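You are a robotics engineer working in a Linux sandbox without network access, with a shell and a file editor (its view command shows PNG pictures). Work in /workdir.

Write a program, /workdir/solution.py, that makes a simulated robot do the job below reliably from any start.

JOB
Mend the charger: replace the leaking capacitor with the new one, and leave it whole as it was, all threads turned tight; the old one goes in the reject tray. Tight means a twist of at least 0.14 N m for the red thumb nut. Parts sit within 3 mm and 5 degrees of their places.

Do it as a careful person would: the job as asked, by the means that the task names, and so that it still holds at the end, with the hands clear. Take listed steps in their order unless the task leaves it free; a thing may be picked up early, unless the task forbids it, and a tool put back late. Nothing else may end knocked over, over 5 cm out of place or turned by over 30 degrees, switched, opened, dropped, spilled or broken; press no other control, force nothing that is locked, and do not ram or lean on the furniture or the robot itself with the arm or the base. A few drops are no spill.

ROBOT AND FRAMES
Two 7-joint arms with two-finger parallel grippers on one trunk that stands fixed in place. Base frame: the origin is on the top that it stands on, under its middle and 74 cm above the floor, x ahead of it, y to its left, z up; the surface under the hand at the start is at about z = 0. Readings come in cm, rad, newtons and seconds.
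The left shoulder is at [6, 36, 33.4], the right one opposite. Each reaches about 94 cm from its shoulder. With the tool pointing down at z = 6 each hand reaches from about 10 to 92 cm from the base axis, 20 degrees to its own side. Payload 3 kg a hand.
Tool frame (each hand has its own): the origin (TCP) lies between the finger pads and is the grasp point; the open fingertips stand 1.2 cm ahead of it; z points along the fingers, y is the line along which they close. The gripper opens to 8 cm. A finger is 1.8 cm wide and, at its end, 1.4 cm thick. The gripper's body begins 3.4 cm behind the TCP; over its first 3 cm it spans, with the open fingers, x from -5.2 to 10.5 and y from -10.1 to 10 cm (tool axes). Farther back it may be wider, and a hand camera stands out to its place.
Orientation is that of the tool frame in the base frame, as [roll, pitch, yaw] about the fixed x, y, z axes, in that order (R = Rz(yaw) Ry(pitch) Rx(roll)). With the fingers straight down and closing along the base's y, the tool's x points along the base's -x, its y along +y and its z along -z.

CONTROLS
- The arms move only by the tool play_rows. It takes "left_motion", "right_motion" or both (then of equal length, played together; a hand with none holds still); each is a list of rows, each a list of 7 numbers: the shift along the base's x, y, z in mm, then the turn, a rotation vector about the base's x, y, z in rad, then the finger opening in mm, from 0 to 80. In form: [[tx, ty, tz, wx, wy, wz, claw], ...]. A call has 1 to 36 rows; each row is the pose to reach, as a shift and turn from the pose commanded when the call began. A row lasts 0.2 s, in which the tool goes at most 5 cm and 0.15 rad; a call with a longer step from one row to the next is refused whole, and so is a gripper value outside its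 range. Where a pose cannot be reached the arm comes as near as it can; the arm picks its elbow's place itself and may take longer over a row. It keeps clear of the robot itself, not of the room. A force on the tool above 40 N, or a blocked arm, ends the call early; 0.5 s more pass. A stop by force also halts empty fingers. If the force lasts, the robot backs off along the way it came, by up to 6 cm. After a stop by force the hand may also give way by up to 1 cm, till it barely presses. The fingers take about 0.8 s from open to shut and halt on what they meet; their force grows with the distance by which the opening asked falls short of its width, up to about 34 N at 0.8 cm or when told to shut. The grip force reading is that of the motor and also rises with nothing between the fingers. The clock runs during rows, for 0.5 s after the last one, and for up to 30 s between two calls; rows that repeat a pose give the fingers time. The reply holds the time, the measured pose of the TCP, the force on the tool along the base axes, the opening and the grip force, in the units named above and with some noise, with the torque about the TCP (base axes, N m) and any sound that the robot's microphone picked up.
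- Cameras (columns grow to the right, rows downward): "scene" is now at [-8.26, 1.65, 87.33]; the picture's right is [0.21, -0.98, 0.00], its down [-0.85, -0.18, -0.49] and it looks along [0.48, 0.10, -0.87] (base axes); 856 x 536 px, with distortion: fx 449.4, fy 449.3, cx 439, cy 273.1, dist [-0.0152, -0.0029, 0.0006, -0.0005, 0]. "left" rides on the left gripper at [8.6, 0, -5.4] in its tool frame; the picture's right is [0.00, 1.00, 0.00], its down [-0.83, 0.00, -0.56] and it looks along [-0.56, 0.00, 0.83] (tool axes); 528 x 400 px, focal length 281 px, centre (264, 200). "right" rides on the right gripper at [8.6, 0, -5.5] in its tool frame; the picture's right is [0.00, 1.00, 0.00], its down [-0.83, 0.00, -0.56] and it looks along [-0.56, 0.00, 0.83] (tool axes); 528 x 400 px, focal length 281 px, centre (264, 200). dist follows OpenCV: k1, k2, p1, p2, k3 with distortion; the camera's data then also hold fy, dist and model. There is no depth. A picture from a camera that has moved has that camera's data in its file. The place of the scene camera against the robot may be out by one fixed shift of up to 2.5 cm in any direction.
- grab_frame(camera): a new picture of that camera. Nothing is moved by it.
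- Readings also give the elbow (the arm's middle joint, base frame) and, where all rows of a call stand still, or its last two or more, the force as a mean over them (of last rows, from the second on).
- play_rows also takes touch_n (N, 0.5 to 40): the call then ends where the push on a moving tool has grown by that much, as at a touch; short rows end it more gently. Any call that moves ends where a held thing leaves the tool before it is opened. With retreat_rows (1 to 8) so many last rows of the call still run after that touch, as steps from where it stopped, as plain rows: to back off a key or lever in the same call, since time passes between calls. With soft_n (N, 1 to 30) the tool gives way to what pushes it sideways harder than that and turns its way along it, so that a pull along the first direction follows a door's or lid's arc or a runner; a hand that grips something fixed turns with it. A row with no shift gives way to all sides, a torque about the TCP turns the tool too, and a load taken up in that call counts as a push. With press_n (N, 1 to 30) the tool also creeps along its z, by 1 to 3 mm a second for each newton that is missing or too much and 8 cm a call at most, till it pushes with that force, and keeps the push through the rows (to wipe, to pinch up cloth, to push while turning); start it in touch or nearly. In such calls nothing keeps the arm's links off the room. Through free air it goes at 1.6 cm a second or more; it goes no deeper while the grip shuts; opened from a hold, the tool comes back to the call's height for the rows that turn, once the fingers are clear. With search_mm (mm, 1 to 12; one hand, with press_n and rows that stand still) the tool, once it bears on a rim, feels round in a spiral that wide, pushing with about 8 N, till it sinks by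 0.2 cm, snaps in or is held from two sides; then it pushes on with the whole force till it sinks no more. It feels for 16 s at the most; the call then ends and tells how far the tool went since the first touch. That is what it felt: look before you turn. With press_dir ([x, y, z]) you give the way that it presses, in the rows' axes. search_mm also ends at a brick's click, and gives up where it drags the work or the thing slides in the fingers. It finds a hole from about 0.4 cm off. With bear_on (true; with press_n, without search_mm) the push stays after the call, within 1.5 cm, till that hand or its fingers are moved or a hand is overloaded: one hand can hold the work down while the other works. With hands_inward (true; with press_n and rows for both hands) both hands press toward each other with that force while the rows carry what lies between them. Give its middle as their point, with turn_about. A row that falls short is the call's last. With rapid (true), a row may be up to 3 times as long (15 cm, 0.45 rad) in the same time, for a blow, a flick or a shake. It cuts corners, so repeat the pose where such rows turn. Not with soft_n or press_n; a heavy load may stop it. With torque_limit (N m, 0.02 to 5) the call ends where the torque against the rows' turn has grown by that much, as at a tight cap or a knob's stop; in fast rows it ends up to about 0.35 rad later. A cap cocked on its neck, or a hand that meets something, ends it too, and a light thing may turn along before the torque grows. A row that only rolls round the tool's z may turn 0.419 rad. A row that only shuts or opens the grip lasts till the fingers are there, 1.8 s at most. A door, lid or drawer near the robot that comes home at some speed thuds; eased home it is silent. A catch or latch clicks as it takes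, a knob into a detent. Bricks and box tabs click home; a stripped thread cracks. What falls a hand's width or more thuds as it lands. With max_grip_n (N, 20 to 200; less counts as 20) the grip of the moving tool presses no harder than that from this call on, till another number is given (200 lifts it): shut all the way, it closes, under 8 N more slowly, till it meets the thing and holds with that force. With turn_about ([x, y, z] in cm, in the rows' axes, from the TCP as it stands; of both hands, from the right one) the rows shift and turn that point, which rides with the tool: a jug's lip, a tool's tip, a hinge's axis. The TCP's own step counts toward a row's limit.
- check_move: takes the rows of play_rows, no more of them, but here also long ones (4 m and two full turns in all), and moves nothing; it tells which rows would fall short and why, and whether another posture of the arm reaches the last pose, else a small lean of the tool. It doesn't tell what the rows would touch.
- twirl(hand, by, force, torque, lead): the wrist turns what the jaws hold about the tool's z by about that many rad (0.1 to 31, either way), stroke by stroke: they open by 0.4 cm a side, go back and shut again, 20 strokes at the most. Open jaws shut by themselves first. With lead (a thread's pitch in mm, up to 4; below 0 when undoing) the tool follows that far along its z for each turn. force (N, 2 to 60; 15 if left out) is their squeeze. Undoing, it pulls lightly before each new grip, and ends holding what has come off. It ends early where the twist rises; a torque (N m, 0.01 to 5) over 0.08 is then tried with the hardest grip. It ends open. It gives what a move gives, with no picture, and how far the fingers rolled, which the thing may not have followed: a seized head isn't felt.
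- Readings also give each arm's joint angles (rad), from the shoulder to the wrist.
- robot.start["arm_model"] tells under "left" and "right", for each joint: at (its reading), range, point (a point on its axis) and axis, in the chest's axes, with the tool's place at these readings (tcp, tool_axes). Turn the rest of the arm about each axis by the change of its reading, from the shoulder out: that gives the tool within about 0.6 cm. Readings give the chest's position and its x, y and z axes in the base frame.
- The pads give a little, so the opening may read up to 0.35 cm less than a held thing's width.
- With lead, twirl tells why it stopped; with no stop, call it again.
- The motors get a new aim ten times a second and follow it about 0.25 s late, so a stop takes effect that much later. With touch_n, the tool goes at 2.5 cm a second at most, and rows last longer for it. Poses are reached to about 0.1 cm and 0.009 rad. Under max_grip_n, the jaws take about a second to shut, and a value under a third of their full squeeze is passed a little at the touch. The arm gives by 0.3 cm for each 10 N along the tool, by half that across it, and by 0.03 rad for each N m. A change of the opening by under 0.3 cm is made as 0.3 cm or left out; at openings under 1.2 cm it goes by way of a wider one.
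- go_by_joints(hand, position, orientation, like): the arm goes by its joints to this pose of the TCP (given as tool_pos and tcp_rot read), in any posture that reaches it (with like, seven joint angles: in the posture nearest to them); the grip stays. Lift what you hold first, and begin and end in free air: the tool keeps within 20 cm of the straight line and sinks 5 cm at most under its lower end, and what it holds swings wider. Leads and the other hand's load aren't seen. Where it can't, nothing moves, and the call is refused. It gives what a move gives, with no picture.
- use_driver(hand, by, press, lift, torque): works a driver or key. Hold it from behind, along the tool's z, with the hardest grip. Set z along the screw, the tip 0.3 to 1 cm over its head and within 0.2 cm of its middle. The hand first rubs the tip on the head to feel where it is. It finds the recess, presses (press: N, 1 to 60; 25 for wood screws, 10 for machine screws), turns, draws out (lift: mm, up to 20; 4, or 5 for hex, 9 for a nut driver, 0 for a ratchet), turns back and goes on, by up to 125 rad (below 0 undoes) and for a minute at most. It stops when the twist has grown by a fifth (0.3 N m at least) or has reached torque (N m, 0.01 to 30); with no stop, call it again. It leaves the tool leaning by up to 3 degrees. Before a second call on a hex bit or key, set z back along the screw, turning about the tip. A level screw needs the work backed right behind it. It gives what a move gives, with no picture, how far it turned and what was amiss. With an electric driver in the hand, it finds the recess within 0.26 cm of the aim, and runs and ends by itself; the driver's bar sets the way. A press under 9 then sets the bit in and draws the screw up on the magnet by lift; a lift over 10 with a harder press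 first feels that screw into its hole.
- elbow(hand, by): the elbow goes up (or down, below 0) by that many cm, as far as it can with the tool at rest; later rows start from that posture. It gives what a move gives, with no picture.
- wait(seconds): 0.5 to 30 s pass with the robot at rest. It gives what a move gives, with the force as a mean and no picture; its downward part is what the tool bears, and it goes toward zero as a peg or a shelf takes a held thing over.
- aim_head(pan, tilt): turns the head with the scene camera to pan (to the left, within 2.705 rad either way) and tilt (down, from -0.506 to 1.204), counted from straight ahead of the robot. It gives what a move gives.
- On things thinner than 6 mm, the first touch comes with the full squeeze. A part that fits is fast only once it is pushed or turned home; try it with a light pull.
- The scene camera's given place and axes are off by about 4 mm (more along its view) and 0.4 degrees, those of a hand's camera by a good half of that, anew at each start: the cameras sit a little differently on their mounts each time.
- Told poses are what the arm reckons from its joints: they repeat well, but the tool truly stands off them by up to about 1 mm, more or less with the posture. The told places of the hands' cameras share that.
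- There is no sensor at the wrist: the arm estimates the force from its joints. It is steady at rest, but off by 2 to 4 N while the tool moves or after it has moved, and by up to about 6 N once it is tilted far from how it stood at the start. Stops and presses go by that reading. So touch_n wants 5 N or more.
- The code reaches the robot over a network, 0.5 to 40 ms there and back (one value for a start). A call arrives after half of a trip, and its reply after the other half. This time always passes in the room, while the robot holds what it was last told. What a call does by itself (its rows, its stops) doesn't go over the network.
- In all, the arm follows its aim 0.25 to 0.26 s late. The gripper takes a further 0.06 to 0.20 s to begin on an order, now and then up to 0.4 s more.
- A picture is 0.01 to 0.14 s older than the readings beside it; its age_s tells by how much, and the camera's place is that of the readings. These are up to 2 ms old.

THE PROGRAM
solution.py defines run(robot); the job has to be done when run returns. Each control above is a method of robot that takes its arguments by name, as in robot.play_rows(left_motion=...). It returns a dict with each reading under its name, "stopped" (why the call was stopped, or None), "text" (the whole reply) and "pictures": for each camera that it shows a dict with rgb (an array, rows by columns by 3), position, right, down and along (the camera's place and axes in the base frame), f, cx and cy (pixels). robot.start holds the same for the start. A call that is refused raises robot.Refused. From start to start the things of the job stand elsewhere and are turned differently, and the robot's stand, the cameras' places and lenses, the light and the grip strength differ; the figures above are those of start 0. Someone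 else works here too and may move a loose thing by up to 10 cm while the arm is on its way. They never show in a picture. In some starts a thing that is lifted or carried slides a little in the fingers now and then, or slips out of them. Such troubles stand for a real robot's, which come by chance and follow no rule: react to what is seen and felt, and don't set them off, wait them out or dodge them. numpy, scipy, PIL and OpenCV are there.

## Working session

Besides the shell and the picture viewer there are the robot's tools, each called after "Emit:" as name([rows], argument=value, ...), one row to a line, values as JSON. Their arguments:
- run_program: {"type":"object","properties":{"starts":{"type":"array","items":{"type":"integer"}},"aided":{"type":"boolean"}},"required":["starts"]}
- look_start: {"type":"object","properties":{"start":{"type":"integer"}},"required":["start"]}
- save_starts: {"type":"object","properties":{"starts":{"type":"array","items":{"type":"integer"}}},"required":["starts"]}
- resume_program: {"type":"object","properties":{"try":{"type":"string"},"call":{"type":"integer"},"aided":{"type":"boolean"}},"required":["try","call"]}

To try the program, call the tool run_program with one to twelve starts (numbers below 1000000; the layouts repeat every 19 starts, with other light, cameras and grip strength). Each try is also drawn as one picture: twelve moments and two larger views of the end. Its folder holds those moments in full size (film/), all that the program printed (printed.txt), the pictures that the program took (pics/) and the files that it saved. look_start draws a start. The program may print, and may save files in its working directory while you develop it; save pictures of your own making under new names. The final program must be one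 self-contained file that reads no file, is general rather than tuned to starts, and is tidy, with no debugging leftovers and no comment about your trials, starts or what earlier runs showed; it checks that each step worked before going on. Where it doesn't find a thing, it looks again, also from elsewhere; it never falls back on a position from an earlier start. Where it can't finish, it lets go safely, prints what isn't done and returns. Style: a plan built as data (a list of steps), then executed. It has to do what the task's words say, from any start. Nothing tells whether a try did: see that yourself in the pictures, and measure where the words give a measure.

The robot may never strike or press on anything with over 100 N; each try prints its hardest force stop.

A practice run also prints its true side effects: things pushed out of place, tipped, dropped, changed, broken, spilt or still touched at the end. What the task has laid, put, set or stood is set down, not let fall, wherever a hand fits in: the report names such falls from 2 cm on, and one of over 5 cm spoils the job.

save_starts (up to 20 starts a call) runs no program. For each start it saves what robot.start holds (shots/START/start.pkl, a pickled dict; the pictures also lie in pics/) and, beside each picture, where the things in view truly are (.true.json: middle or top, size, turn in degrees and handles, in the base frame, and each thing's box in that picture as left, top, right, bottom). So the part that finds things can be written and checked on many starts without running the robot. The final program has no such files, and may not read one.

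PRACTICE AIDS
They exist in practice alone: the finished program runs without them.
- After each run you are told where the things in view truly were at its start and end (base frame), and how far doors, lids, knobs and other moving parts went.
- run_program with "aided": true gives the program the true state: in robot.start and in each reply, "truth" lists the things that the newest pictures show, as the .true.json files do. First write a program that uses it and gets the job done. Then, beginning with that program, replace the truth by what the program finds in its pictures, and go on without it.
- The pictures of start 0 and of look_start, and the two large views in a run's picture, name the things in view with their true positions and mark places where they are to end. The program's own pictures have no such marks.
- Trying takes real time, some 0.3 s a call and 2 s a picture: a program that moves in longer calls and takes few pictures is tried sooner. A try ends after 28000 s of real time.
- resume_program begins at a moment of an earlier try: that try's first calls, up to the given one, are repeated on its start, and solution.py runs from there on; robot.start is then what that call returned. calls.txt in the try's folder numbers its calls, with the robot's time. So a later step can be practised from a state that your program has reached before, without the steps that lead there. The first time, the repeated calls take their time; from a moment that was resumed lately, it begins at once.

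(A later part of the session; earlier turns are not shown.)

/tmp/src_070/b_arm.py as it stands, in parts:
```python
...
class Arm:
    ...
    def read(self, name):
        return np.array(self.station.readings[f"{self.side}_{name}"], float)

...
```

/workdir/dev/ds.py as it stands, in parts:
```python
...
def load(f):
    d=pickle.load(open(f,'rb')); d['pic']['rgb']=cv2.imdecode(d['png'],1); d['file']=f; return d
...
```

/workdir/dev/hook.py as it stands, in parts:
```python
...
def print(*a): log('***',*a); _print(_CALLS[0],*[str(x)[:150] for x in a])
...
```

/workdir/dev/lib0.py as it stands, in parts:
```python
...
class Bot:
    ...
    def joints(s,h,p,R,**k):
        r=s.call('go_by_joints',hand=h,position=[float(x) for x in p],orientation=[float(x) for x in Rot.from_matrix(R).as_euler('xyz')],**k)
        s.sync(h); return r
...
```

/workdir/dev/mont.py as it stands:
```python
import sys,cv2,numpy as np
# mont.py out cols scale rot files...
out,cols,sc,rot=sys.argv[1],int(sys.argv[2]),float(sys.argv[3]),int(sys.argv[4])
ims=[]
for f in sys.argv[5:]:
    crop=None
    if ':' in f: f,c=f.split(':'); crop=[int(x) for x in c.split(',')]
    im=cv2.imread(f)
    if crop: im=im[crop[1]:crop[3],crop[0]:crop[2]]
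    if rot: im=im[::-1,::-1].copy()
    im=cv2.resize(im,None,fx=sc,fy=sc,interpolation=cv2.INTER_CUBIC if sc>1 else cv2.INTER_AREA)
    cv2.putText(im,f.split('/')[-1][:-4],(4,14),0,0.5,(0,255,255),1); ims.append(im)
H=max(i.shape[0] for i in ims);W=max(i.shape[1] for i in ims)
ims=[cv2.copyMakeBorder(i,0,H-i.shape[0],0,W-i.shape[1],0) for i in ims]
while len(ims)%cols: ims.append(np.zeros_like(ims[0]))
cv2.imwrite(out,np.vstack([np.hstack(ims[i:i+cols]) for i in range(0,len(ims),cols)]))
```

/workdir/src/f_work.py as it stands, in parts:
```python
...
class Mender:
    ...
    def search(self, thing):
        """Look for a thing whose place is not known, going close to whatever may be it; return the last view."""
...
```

View /tmp/m.png

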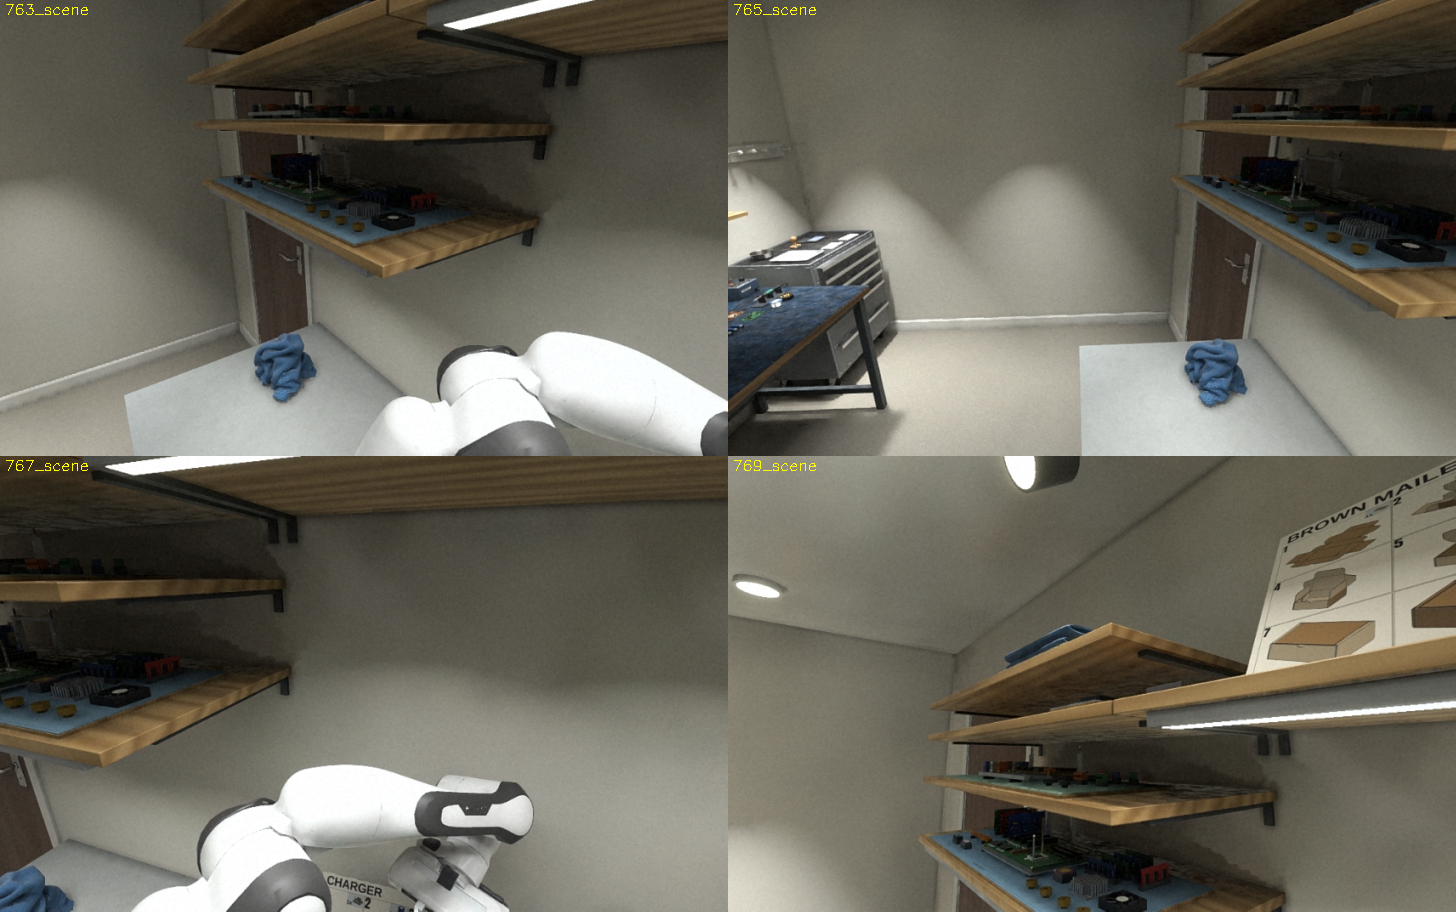

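```bash
cd /workdir/dev; cat > /tmp/tri.py <<'EOF'
import json,numpy as np,pickle,cv2
from scipy.spatial.transform import Rotation as Ro
np.set_printoptions(precision=1,suppress=True)
def ray(n,u,v):
    j=json.load(open('/workdir/runs/076_start229/pics/%d_scene.json'%n))
    x,y=cv2.undistortPoints(np.array([[[u/.85,v/.85]]]),np.array([[j['f'],0,j['cx']],[0,j['fy'],j['cy']],[0,0,1]]),np.array(j['dist']))[0,0]
    d=np.array(j['right'])*x+np.array(j['down'])*y+j['along']; return np.array(j['position']),d/np.linalg.norm(d)
def tri(*rs):
    A=sum(np.eye(3)-np.outer(d,d) for p,d in rs); b=sum((np.eye(3)-np.outer(d,d))@p for p,d in rs); return np.linalg.solve(A,b)
print('front corner bottom',tri(ray(763,385,278),ray(765,1398-728,317),ray(767,77,761-456)))
print('wall corner bottom',tri(ray(763,537,226),ray(767,290,676-456),ray(769,1284-728,902-456)))
print('2nd shelf front',tri(ray(763,388,138),ray(765,1412-728,150),ray(767,62,603-456),ray(769,1112-728,825-456)))
M=pickle.load(open('/workdir/runs/072_start229/s00.pkl','rb'))['arm_model']['left']; print(M)
def fk(q):
    T=np.eye(4); out=[]
    for a,p,ax,qq in zip(M['at'],M['point'],M['axis'],q):
        out.append((T@np.r_[p,1])[:3]+[0,0,33.4]); R=np.eye(4); R[:3,:3]=Ro.from_rotvec(np.array(ax)*(qq-a)).as_matrix(); R[:3,3]=p-R[:3,:3]@p; T=T@R
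    return np.array(out+[(T@np.r_[M['tcp'],1])[:3]+[0,0,33.4]])
print(fk([-1.3,.8,1.9,2.,-.8,1.4,.6])); print(fk([-1.3,.7,1.8,2.1,-.7,1.4,.5])); print('tucked0',fk([0,-.6,0,2.7,0,1,0])); print('tucked65',fk([-1.1,-.6,0,2.7,0,1,0]))
EOF
python3 /tmp/tri.py
```

```text
front corner bottom [15.1 38.4 78.4]
wall corner bottom [64.1 44.8 74.1]
2nd shelf front [23.4 48.3 92.7]
{'at': [-0.32865, -0.3913, 0.00262, 2.48762, -0.00052, 1.0465, -0.32777], 'range': [[-2.86234, 2.86234], [-1.72788, 1.72788], [-2.86234, 2.86234], [0.10472, 3.03687], [-2.86234, 2.86234], [-0.57596, 3.12414], [-3.64774, 2.07694]], 'point': [[6.0, 36.0, 0.0], [6.0, 36.0, 0.0], [-5.41, 32.11, 29.22], [1.82, 34.55, 32.36], [37.2, 46.54, 20.23], [37.2, 46.54, 20.23], [45.52, 49.37, 9.52]], 'axis': [[0.0, 0.0, -1.0], [-0.3228, 0.9465, 0.0], [0.3609, 0.1231, -0.9244], [-0.3206, 0.9472, 0.001], [-0.8193, -0.2778, 0.5017], [-0.3203, 0.9473, 0.0014], [0.0016, -0.0009, 1.0]], 'slides': [False, False, False, False, False, False, False], 'tcp': [45.5, 49.38, -0.48], 'tool_axes': [[-1.0, 0.0017, 0.0016], [0.0017, 1.0, 0.0009], [-0.0016, 0.0009, -1.0]]}
[[ 6.  36.  33.4]
 [ 6.  36.  33.4]
 [12.1 57.9 55.4]
 [19.1 54.  57.3]
 [50.1 30.1 60.3]
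 [50.1 30.1 60.3]
 [57.2 23.4 50.5]
 [58.2 23.1 40.5]]
[[ 6.  36.  33.4]
 [ 6.  36.  33.4]
 [11.4 55.6 57.6]
 [18.8 52.1 58.8]
 [50.  28.5 54.9]
 [50.  28.5 54.9]
 [55.4 23.  43.4]
 [54.7 23.6 33.4]]
tucked0 [[  6.   36.   33.4]
 [  6.   36.   33.4]
 [-11.8  36.   59.5]
 [ -5.   36.   64.1]
 [ 32.3  36.   51.9]
 [ 32.3  36.   51.9]
 [ 41.5  36.   41.6]
 [ 41.9  36.   31.6]]
tucked65 [[ 6.  36.  33.4]
 [ 6.  36.  33.4]
 [-2.1 20.1 59.5]
 [ 1.  26.2 64.1]
 [17.9 59.4 51.9]
 [17.9 59.4 51.9]
 [22.1 67.7 41.6]
 [22.3 68.  31.6]]
```

```bash
cd /workdir/dev; cat >> /tmp/tri.py <<'EOF'
print()
def at(r,k,v): p,d=r; return p+d*(v-p[k])/d[k]
print('table edge',at(ray(763,400,392),2,0),at(ray(763,316,322),2,0),at(ray(765,1255-728,339),2,0),at(ray(765,1345-728,452),2,0))
for X in (64,68,72):
    w=at(ray(767,290,676-456),0,X); print(X,w,at(ray(763,537,226),0,X),'front',at(ray(763,385,278),2,w[2]),at(ray(767,77,761-456),2,w[2]),'bracket',at(ray(767,155,744-456),1,w[1]+4))
import glob,re
res=[]
for f in sorted(glob.glob('/workdir/runs/*/joints.txt')):
    if int(f.split('/')[3][:3])<46: continue
    best=(99,); fl={'r':0,'l':0}; prev={'r':0,'l':0}
    for l in open(f):
        g=[np.array(x.split(),float) for x in re.findall(r'\[([^]]*)\]',l)]
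        if len(g)<4: continue
        for s,q in (('r',g[1]),('l',g[3])):
            now=abs(q[2])>1.5; fl[s]+=now and not prev[s]; prev[s]=now
        if g[2][0]<0: continue
        P=fk(g[3]); line=np.linspace(P[3],P[4],12); d=np.linalg.norm(np.maximum([23,46,72]-line,0),axis=1).min()
        if d<best[0]: best=(round(d,1),l.split()[0],g[2],g[3])
    res.append((best,f.split('/')[3],fl))
res.sort(key=lambda r:r[0][0])
for r in res[:10]: print(r)
print(len(res),'runs; flips right',sum(r[2]['r'] for r in res),'left',sum(r[2]['l'] for r in res),[r[1] for r in res if r[2]['l']])
EOF
python3 /tmp/tri.py | sed -n '/table edge/,$p'
```

```text
table edge [65.9 87.6  0. ] [ 65.7 149.5   0. ] [ 66.  147.6   0. ] [64.9 88.   0. ]
64 [64.  44.7 74.1] [64.  44.6 74.1] front [21.3 44.5 74.1] [21.1 49.4 74.1] bracket [31.2 48.7 71.8]
68 [68.  47.1 72.9] [68.  46.5 73. ] front [23.1 46.6 72.9] [22.6 52.1 72.9] bracket [33.1 51.1 70.5]
72 [72.  49.5 71.6] [72.  48.5 71.8] front [24.8 48.6 71.6] [24.1 54.8 71.6] bracket [35.  53.5 69.3]
((np.float64(11.1), '317', array([38.,  0., 28.]), array([ 1.9, -0.5, -1.1,  2.7,  0.5,  0.2, -1.4])), '067_start133', {'r': np.int64(0), 'l': np.int64(0)})
((np.float64(11.7), '358', array([38., -0., 28.]), array([ 1.9, -0.6, -1.1,  2.7,  0.4,  0.2, -1.2])), '047_start86', {'r': np.int64(1), 'l': np.int64(0)})
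((np.float64(12.3), '674', array([58., 19., 33.]), array([-1.2,  0.6,  1.7,  2. , -0.6,  1.2,  0.2])), '075_start229', {'r': np.int64(0), 'l': np.int64(1)})
((np.float64(12.6), '342', array([38.,  0., 28.]), array([ 1.7, -0.4, -0.9,  2.7,  0.9,  0.3, -1.6])), '053_start105', {'r': np.int64(2), 'l': np.int64(0)})
((np.float64(12.9), '280', array([36., 43.,  6.]), array([ 0. ,  0.1, -0.2,  3. ,  0.3,  0.1, -1. ])), '064_start127', {'r': np.int64(0), 'l': np.int64(0)})
((np.float64(13.5), '386', array([38.,  0., 28.]), array([ 1.6, -0.4, -0.8,  2.6,  1. ,  0.3, -1.7])), '059_start105', {'r': np.int64(3), 'l': np.int64(0)})
((np.float64(13.6), '443', array([56., 23., 37.]), array([-1.3,  0.8,  1.9,  2. , -0.8,  1.4,  0.6])), '051_start76', {'r': np.int64(0), 'l': np.int64(1)})
((np.float64(14.0), '441', array([38.,  0., 28.]), array([ 1.6, -0.4, -0.7,  2.6,  1. ,  0.3, -1.7])), '064_start149', {'r': np.int64(0), 'l': np.int64(0)})
((np.float64(15.4), '323', array([38.,  2., 28.]), array([ 1.4, -0.4, -0.6,  2.7,  1.1,  0.4, -1.8])), '064_start130', {'r': np.int64(0), 'l': np.int64(0)})
((np.float64(16.9), '605', array([56., 23., 37.]), array([ 0.2, -0.1,  0.1,  2.1,  0. ,  1.2, -0. ])), '064_start137', {'r': np.int64(1), 'l': np.int64(1)})
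82 runs; flips right 45 left 11 ['075_start229', '051_start76', '064_start137', '046_start67', '047_start77', '059_start115', '047_start83', '061_start137', '064_start121', '067_start134', '072_start229']
```

```bash
cd /workdir/dev; cat > /tmp/cl.py <<'EOF'
import json,numpy as np,pickle,glob,re,sys
from scipy.spatial.transform import Rotation as Ro
np.set_printoptions(precision=1,suppress=True,linewidth=200)
M=pickle.load(open('/workdir/runs/072_start229/s00.pkl','rb'))['arm_model']['left']
def fk(q):
    T=np.eye(4); out=[]
    for a,p,ax,qq in zip(M['at'],M['point'],M['axis'],q):
        out.append((T@np.r_[p,1])[:3]+[0,0,33.4]); R=np.eye(4); R[:3,:3]=Ro.from_rotvec(np.array(ax)*(qq-a)).as_matrix(); R[:3,3]=p-R[:3,:3]@p; T=T@R
    return np.array(out+[(T@np.r_[M['tcp'],1])[:3]+[0,0,33.4]])
def clear(q,C=(26,15)):
    P=fk(q); line=np.linspace(P[3],P[4],12); return np.linalg.norm(np.maximum([C[0]-4,C[1]+30,68]-line,0),axis=1).min()
if __name__=='__main__':
  res=[]; HO=[]
  for f in sorted(glob.glob('/workdir/runs/*/joints.txt')):
    if int(f.split('/')[3][:3])<int(sys.argv[1]): continue
    m=re.search(r'find charger \[ ?([0-9.]+) +([0-9.]+)',open(f[:-10]+'log.txt').read()); 
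    if not m: continue
    C=round(float(m[1])),round(float(m[2])); best=(99,); ho=None
    for l in open(f):
        g=[np.array(x.split(),float) for x in re.findall(r'\[([^]]*)\]',l)]
        if len(g)<4 or g[2][0]<0: continue
        if ho is None and np.abs(g[2]-[38,0,28]).max()<1: ho=g[3]; HO.append((round(clear(ho),1),ho,f.split('/')[3],C,last))
        last=g[2],g[3]
        d=clear(g[3],C)
        if d<best[0]: best=(round(float(d),1),l.split()[0],g[2],g[3],C)
    res.append((best,f.split('/')[3]))
  res.sort(key=lambda r:r[0][0])
  for r in res[:14]: print(*r[0],r[1])
  HO.sort(key=lambda r:r[0]); print(len(HO))
  for h in HO[:12]+HO[12::8]: print(*h[:4],*h[4])
EOF
python3 /tmp/cl.py 46
```

```text
Traceback (most recent call last):
  File "/tmp/cl.py", line 16, in <module>
    m=re.search(r'find charger \[ ?([0-9.]+) +([0-9.]+)',open(f[:-10]+'log.txt').read());
                                                         ~~~~^^^^^^^^^^^^^^^^^^^
FileNotFoundError: [Errno 2] No such file or directory: '/workdir/runs/055_start111/log.txt'
```

```bash
cd /workdir/dev; sed -i "s/    if int(f.split('\/')\[3\]\[:3\])<int(sys.argv\[1\]): continue/    if int(f.split('\/')[3][:3])<int(sys.argv[1]) or not glob.glob(f[:-10]+'log.txt'): continue/" /tmp/cl.py; cp /tmp/cl.py cl.py; python3 cl.py 46
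```

```text
8.2 674 [58. 19. 33.] [-1.2  0.6  1.7  2.  -0.6  1.2  0.2] (26, 15) 075_start229
9.5 443 [56. 23. 37.] [-1.3  0.8  1.9  2.  -0.8  1.4  0.6] (36, 15) 051_start76
11.3 358 [38. -0. 28.] [ 1.9 -0.6 -1.1  2.7  0.4  0.2 -1.2] (31, 15) 047_start86
13.3 441 [38.  0. 28.] [ 1.6 -0.4 -0.7  2.6  1.   0.3 -1.7] (26, 20) 064_start149
13.4 466 [41. 36. 29.] [ 0.5 -0.6 -0.5  2.7 -0.3  1.   0.3] (26, 15) 050_start81
14.1 350 [38.  2. 28.] [ 1.6 -0.5 -0.9  2.7  0.8  0.3 -1.6] (31, 15) 053_start105
14.7 54 [27. 16. 18.] [ 1.3 -0.6 -0.7  3.  -0.6  0.7 -0.9] (26, 15) 047_start79
14.7 55 [27. 16. 18.] [ 1.3 -0.6 -0.7  3.  -0.6  0.7 -0.9] (26, 15) 047_start81
14.7 323 [38.  2. 28.] [ 1.4 -0.4 -0.6  2.7  1.1  0.4 -1.8] (26, 20) 064_start130
14.8 316 [38.  0. 28.] [ 1.1 -0.3 -0.4  2.6  1.2  0.5 -1.8] (26, 15) 067_start136
14.9 386 [38.  0. 28.] [ 1.6 -0.4 -0.8  2.6  1.   0.3 -1.7] (31, 15) 059_start105
15.1 432 [42. 36. 29.] [-0.  -0.6  0.   2.7  0.   1.  -0. ] (26, 15) 046_start60
15.1 327 [42. 36. 29.] [-0.  -0.6  0.   2.7  0.   1.  -0. ] (26, 15) 047_start77
15.1 300 [41. 36. 29.] [-0.  -0.6  0.   2.7  0.   1.  -0. ] (26, 15) 059_start115
62
7.3 [ 1.9 -0.5 -1.1  2.7  0.5  0.2 -1.4] 067_start133 (36, 15) [19. -8.  5.] [ 1.1  0.3  0.1  2.5 -0.1  0.3  1.4]
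7.7 [ 1.9 -0.6 -1.1  2.7  0.4  0.2 -1.2] 047_start86 (31, 15) [17.  6. 18.] [ 1.  -0.4  0.3  3.   0.2  0.6  1.1]
9.6 [ 1.7 -0.4 -0.9  2.7  0.9  0.3 -1.6] 053_start105 (31, 15) [16.  6. 18.] [ 0.8 -0.5  0.5  3.   0.4  0.6  1. ]
10.6 [ 1.6 -0.4 -0.8  2.7  1.   0.3 -1.7] 059_start105 (31, 15) [16.  6. 18.] [ 0.8 -0.5  0.5  3.   0.3  0.6  0.5]
12.4 [ 1.6 -0.3 -0.7  2.6  1.   0.3 -1.7] 064_start149 (26, 20) [ 26. -13.   5.] [ 1.1  0.5  0.   2.3 -0.   0.4  1.2]
13.3 [ 1.4 -0.3 -0.6  2.6  1.1  0.4 -1.8] 064_start130 (26, 20) [ 27. -14.   5.] [ 1.1  0.5  0.1  2.2 -0.1  0.4  1.2]
14.8 [ 1.1 -0.3 -0.4  2.6  1.2  0.5 -1.8] 067_start136 (26, 15) [ 28. -16.   5.] [ 1.   0.5  0.2  2.1 -0.2  0.5  1.3]
15.0 [ 1.2 -0.3 -0.4  2.6  1.2  0.5 -1.8] 046_start42 (26, 20) [16. -2. 18.] [ 1.1 -0.2  0.2  2.7  0.1  0.6 -1.6]
15.0 [ 1.2 -0.3 -0.4  2.6  1.2  0.4 -1.8] 046_start61 (26, 20) [16. -2. 18.] [ 1.  -0.2  0.3  2.7  0.1  0.6 -1.6]
15.0 [ 1.2 -0.3 -0.4  2.6  1.2  0.5 -1.8] 047_start75 (36, 20) [18.  1. 18.] [ 0.6 -0.3  0.7  2.8  0.3  0.6  0.5]
15.0 [ 1.2 -0.3 -0.4  2.6  1.2  0.4 -1.8] 047_start80 (26, 20) [16. -2. 18.] [ 1.  -0.2  0.3  2.7  0.1  0.6 -1.6]
15.0 [ 1.2 -0.3 -0.4  2.6  1.2  0.5 -1.8] 059_start118 (26, 20) [16. -2. 18.] [ 1.1 -0.2  0.2  2.7  0.1  0.6 -1.6]
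15.0 [ 1.2 -0.3 -0.4  2.6  1.2  0.5 -1.8] 059_start137 (26, 20) [16. -2. 18.] [ 1.1 -0.2  0.3  2.7  0.1  0.6 -1.6]
16.5 [ 0.9 -0.3 -0.2  2.6  1.3  0.5 -1.9] 051_start76 (36, 15) [18. -6. 18.] [ 0.7 -0.1  0.6  2.6  0.1  0.6 -0.3]
16.8 [ 1.  -0.2 -0.2  2.6  1.3  0.5 -1.8] 047_start81 (26, 15) [12. -9. 18.] [ 0.6 -0.   0.8  2.6  0.   0.6  0. ]
17.5 [ 0.9 -0.2 -0.1  2.6  1.3  0.5 -1.9] 067_start138 (26, 15) [12. -9.  5.] [ 0.9  0.4  0.5  2.5 -0.6  0.3  0.5]
18.1 [ 0.8 -0.2 -0.   2.6  1.3  0.5 -1.9] 064_start123 (36, 25) [23. -8.  5.] [ 0.7  0.4  0.4  2.5 -0.5  0.4  0.8]
19.3 [ 0.6 -0.2  0.2  2.6  1.3  0.6 -1.9] 047_start84 (31, 20) [36. -9. 18.] [ 0.3  0.2  0.7  2.2 -0.2  0.7  1.1]
26.0 [-0.1 -0.4  0.8  2.6  1.5  0.8 -1.9] 067_start134 (26, 15) [11.  9.  5.] [ 0.2 -1.3  1.9  3.   1.8  1.3  0.3]
```

```bash
cd /workdir/dev; cat > /tmp/sw.py <<'EOF'
exec(open('/workdir/dev/cl.py').read().split("if __name__")[0])
from scipy.optimize import least_squares
def fkT(q):
    T=np.eye(4)
    for a,p,ax,qq in zip(M['at'],M['point'],M['axis'],q):
        R=np.eye(4); R[:3,:3]=Ro.from_rotvec(np.array(ax)*(qq-a)).as_matrix(); R[:3,3]=p-R[:3,:3]@p; T=T@R
    return (T@np.r_[M['tcp'],1])[:3]+[0,0,33.4],T[:3,:3]@np.array(M['tool_axes'][2])
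def sweep(pos,z=(0,0,-1)):
    S=np.array([6,36,33.4]); b=np.arctan2(pos[1]-36,pos[0]-6); q=np.array([-b,0.05,0,2.3,0,0.9,0]); out=[]
    left=np.array([-np.sin(b),np.cos(b),0])
    for side in np.arange(0,24,2.):
        f=lambda q:np.r_[fkT(q)[0]-pos,20*(fkT(q)[1]-z),(fk(q)[3]-S)@left-side]
        q=least_squares(f,q+[.01,.01,-.01,0,0,0,0],max_nfev=40).x; out.append(clear(q))
    return np.array(out)
for name,p in (('untwist now',(56,23,37)),('-50,37',(39.4,-3.8,37)),('-50,26',(36.9,-.8,26)),('-60,26',(30,-5.6,26)),('-60,22',(29,-3.8,22)),('hub29',(26,2,29)),('hub18',(26,2,18)),('tucked',(41.5,36,29)),('mid29',(34,19,29)),('mid18',(34,19,18)),('low',(26,0,2)),('low',(38,20,2))):
    print('%-12s'%name,p,sweep(np.array(p,float)))
print('handover',sweep(np.array([38,0,28.]),(0,-.707,-.707)))
EOF
python3 /tmp/sw.py
```

```text
untwist now  (56, 23, 37) [13.4 11.8 10.2  8.8  7.6  6.7  6.3  6.6  7.5  8.6 10.1 11.4]
-50,37       (39.4, -3.8, 37) [18.2 16.3 14.3 12.5 10.7  9.2  8.1  7.6  8.   9.  10.5 12.5]
-50,26       (36.9, -0.8, 26) [18.2 16.3 14.4 12.5 10.7  9.1  7.9  7.2  7.4  8.3  9.6 11.4]
-60,26       (30, -5.6, 26) [19.1 17.2 15.3 13.6 11.9 10.5  9.4  8.9  9.   9.6 10.6 12.1]
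-60,22       (29, -3.8, 22) [19.2 17.3 15.5 13.7 12.1 10.6  9.5  8.9  9.   9.5 10.4 11.8]
hub29        (26, 2, 29) [18.9 17.1 15.3 13.6 12.  10.5  9.2  8.1  7.6  7.9  9.  10.6]
hub18        (26, 2, 18) [18.6 16.6 14.7 12.8 11.   9.3  7.9  7.   6.9  7.7  8.9 10.6]
tucked       (41.5, 36, 29) [15.7 15.1 14.6 14.1 13.8 13.7 13.7 13.8 14.1 14.5 15.  15.5]
mid29        (34, 19, 29) [20.  19.  18.  17.1 16.3 15.7 15.1 14.8 14.6 14.6 14.9 15.4]
mid18        (34, 19, 18) [19.4 18.  16.7 15.6 14.6 13.9 13.4 13.3 13.1 13.1 13.3 13.8]
low          (26, 0, 2) [28.  26.7 25.5 24.4 23.5 22.5 21.6 20.8 20.  19.5 19.3 19.4]
low          (38, 20, 2) [18.4 16.8 15.2 13.8 12.5 11.3 10.5 10.2 10.5 11.4 12.5 13.9]
handover [18.2 16.4 14.6 12.9 11.2  9.7  8.5  7.9  7.7  8.1  9.  10.5]
```

```bash
cd /workdir; grep -h "old capa'" runs/072_start229/log.txt runs/067_start13[468]/log.txt | cut -c1-250; grep -A3 "STEP 18" runs/072_start229/log.txt | cut -c1-200;  grep -h "choose_grasp right" runs/0[4-7]*/log.txt | python3 -c "
import sys,re,math
L=[]
for l in sys.stdin:
    m=re.search(r'w(\S+) \[ *(\S+) +(\S+) +(\S+?) *\] yaw(\S+) lean(\S+)',l)
    x,y=float(m[2]),float(m[3])
    if math.hypot(x,y)<16: L.append((round(math.hypot(x,y),1),x,y,m[5],m[6],m[1]))
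print(sorted(L))"; grep -c "near the robot's body" runs/0[4-7]*/log.txt | grep -v ":0"; awk '$1>=796 && $1<=835' runs/075_start229/joints.txt | cut -c1-75; cd runs/071_start228/pics; python3 ../../../dev/mont.py /tmp/m.png 3 1.0 0 394_right.png 426_right.png 390_right.png; cat 394_right.json 426_right.json 390_right.json
```

```text
[75 91] {'old capa': False, 'new capa': (11, -12, -15), 'board': False, 'first sl': (24, 0, 75), 'second s': (24, -9, 105), 'guard': (27, -14, 15), 'first nu': (17, 3, 90), 'second n': (25, -5, 0)}
[75 92] {'old capa': False, 'new capa': (11, -12, -15), 'board': False, 'first sl': (25, -7, 135), 'second s': (12, 2, 165), 'guard': (27, -14, 15), 'first nu': (24, 0, 90), 'second n': (17, 3, 90)}
[75 95] {'old capa': False, 'new capa': (26, -16, 0), 'board': False, 'first sl': (25, -9, 0), 'second s': (23, 30, 135), 'guard': (20, -4, 90), 'first nu': (12, -6, 105), 'second n': (32, -12, 90)}
[75 91] {'old capa': False, 'new capa': (16, -8, 0), 'board': False, 'first sl': (12, -4, 120), 'second s': (13, 14, 15), 'guard': (15, 2, 180), 'first nu': (28, -15, 105), 'second n': (21, -4, 0)}
[549 1168] STEP 18 turn the first thumb nut tight j [ 1.1  0.4  0.2 -0.5]
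[553 1170]    find charger [26.04 15.01  5.6 ] yaw88.8 tilt0.0 err[ 0.04  0.01 -0.  ] true -90.0/0
[557 1172]    find first nut [13.93  2.93  0.67] yaw59.8 tilt0.0 err[-0.07 -0.07 -0.03] true 128.0/0
[558 1172]    choose_grasp right fit it w2.1 [13.9  2.9  1.7] yaw180 lean-0 awk0.0
[(9.3, 8.4, -3.9, '172', '-25', '4.1'), (11.3, 11.3, 0.7, '174', '-0', '2.9'), (12.0, 12.0, -1.0, '179', '-0', '1.4'), (12.3, 12.1, -2.1, '120', '-0', '1.4'), (12.3, 12.1, -2.1, '38', '-0', '1.4'), (12.4, 12.0, -3.0, '121', '-0', '1.4'), (12.9, 12.9, 0.5, '174', '-0', '2.9'), (12.9, 12.9, 0.5, '174', '-0', '2.9'), (13.0, 12.3, 4.1, '163', '-0', '1.4'), (13.2, 12.2, -5.1, '121', '-0', '2.1'), (13.2, 12.3, -4.9, '-179', '-0', '2.1'), (13.2, 12.3, -4.8, '150', '-0', '2.1'), (13.2, 12.9, -3.0, '135', '-0', '1.4'), (13.2, 13.0, -2.1, '30', '-0', '3.0'), (13.2, 13.2, -1.0, '121', '-0', '3.0'), (13.3, 10.5, -8.1, '-180', '-25', '2.1'), (13.3, 12.2, -5.2, '122', '-0', '2.1'), (13.4, 13.1, -3.0, '120', '-0', '1.4'), (13.6, 12.1, -6.1, '120', '-0', '2.1'), (13.7, 13.1, 4.0, '60', '-0', '1.4'), (13.7, 13.1, 4.1, '61', '-0', '1.4'), (13.8, 11.9, -6.9, '90', '-0', '2.1'), (13.8, 12.0, -6.9, '90', '-0', '3.0'), (13.9, 12.0, -7.0, '90', '-0', '3.0'), (14.0, 12.1, -7.1, '180', '-0', '4.1'), (14.2, 13.9, 2.9, '180', '-0', '2.1'), (14.2, 14.0, 2.1, '149', '-0', '1.4'), (14.3, 13.0, 5.9, '-180', '-0', '5.5'), (14.3, 13.0, 6.0, '-180', '-0', '5.5'), (14.3, 13.1, 5.8, '-180', '-0', '3.0'), (14.4, 12.0, 8.0, '89', '-0', '1.4'), (14.4, 13.1, -5.9, '90', '-0', '3.0'), (14.4, 13.1, -5.9, '90', '-0', '5.5'), (14.4, 14.1, 3.0, '-180', '-0', '2.1'), (14.5, 12.1, 7.9, '75', '-0', '2.1'), (14.5, 12.1, 8.0, '165', '-0', '5.5'), (14.8, 13.9, -5.0, '89', '-0', '1.4'), (14.8, 13.9, 5.0, '62', '-0', '1.4'), (14.8, 14.0, 4.9, '59',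 '-0', '1.4'), (14.9, 12.4, 8.2, '166', '-0', '3.0'), (14.9, 14.4, -3.7, '30', '45', '2.1'), (15.0, 12.0, 9.0, '75', '-0', '1.4'), (15.0, 14.1, 5.1, '-180', '-0', '5.5'), (15.0, 14.9, 2.0, '-180', '-0', '5.5'), (15.0, 15.0, -1.0, '90', '-0', '3.0'), (15.1, 12.0, 9.1, '74', '-0', '2.1'), (15.1, 15.1, 1.1, '-180', '-0', '5.5'), (15.2, 14.3, 5.1, '-180', '-0', '3.0'), (15.2, 15.1, 2.1, '44', '-0', '2.1'), (15.2, 15.2, 1.2, '-180', '-0', '3.0'), (15.3, 15.2, 2.1, '-180', '-0', '5.5'), (15.3, 15.2, 2.1, '-180', '-0', '5.5'), (15.3, 15.2, 2.1, '-180', '-0', '5.5'), (15.4, 11.7, 10.0, '90', '-0', '1.4'), (15.5, 15.2, 3.1, '-179', '-0', '5.5'), (15.6, 13.9, -7.0, '135', '-0', '2.1'), (15.6, 13.9, 7.1, '74', '-0', '1.4'), (15.6, 15.4, 2.2, '-180', '-0', '3.0'), (15.6, 15.4, 2.3, '-180', '-0', '3.0'), (15.7, 14.0, -7.0, '90', '-0', '1.4'), (15.7, 15.4, 3.3, '-179', '-0', '3.0'), (15.9, 15.1, 5.0, '74', '-0', '1.4'), (15.9, 15.9, 0.0, '90', '-0', '3.0')]
runs/046_start68/log.txt:1
runs/075_start229/log.txt:4
798 play_ [16. -2. 18.] [ 1.  -0.3  0.3  2.9  0.2  0.6  0.6] [-26.  74.  29
800 play_ [12. -5.  6.] [ 1.4  0.1 -0.   3.   0.   0.1 -1.3] [-26.  74.  29
802 play_ [12. -5.  2.] [ 1.4  0.3  0.   2.9  0.1 -0.  -1.3] [-26.  74.  29
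805 play_ [26. 10. 18.] [ 1.3  0.1 -0.1  2.4  0.   0.7 -0.4] [-26.  74.  29
809 play_ [16. -3. 18.] [ 1.3 -0.3 -0.   2.9 -0.   0.6  0.8] [-26.  74.  29
812 play_ [16. -3. 18.] [ 1.3 -0.3 -0.   2.9 -0.   0.6  0.8] [-26.  74.  29
814 play_ [12. -5.  6.] [ 1.9  0.1 -0.4  2.9  0.4  0.1 -2.1] [-26.  74.  29
816 play_ [12. -5.  2.] [ 1.5  0.3  0.   2.9  0.7 -0.  -2.3] [-26.  74.  29
817 play_ [12. -5.  2.] [ 1.5  0.3  0.   2.9  0.7 -0.  -2.3] [-26.  74.  29
820 play_ [26. 10. 18.] [ 1.6  0.1 -0.5  2.4  0.1  0.7 -0.5] [-26.  74.  29
824 play_ [16. -3. 18.] [ 1.6 -0.3 -0.3  2.9 -0.2  0.6  0.9] [-26.  74.  29
827 play_ [16. -3. 18.] [ 1.6 -0.3 -0.3  2.9 -0.2  0.6  0.9] [-26.  74.  29
829 play_ [12. -5.  7.] [ 2.2  0.1 -0.7  2.9  0.4  0.1 -1.5] [-26.  74.  29
830 play_ [12. -5.  3.] [ 0.6  0.3  0.5  2.8 -1.3  0.2 -0.3] [-26.  74.  29
831 play_ [11. -7.  3.] [ 0.6  0.3  0.4  2.8 -1.4  0.1 -0.2] [-26.  74.  29
832 play_ [11. -7.  6.] [ 0.6  0.1  0.6  3.  -0.8  0.1 -0.7] [-26.  74.  29
835 play_ [26. 10. 18.] [ 0.4  0.1  0.8  2.4 -0.1  0.7 -0.3] [-26.  74.  29
{"position": [21.03, -9.23, 20.99], "right": [-0.4978, -0.8673, -0.0042], "down": [-0.5658, 0.3211, 0.7595], "along": [-0.6573, 0.3806, -0.6504], "f": 281.2, "cx": 264.0, "cy": 200.0, "age_s": 0.045}{"position": [19.81, -12.44, 23.46], "right": [-1.0, 0.0057, -0.0026], "down": [0.0033, 0.8276, 0.5614], "along": [0.0054, 0.5613, -0.8276], "f": 281.2, "cx": 264.0, "cy": 200.0, "age_s": 0.05}{"position": [35.79, 1.02, 23.52], "right": [-1.0, 0.0004, -0.0007], "down": [-0.0001, 0.8284, 0.5602], "along": [0.0008, 0.5602, -0.8284], "f": 281.2, "cx": 264.0, "cy": 200.0, "age_s": 0.038}
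```

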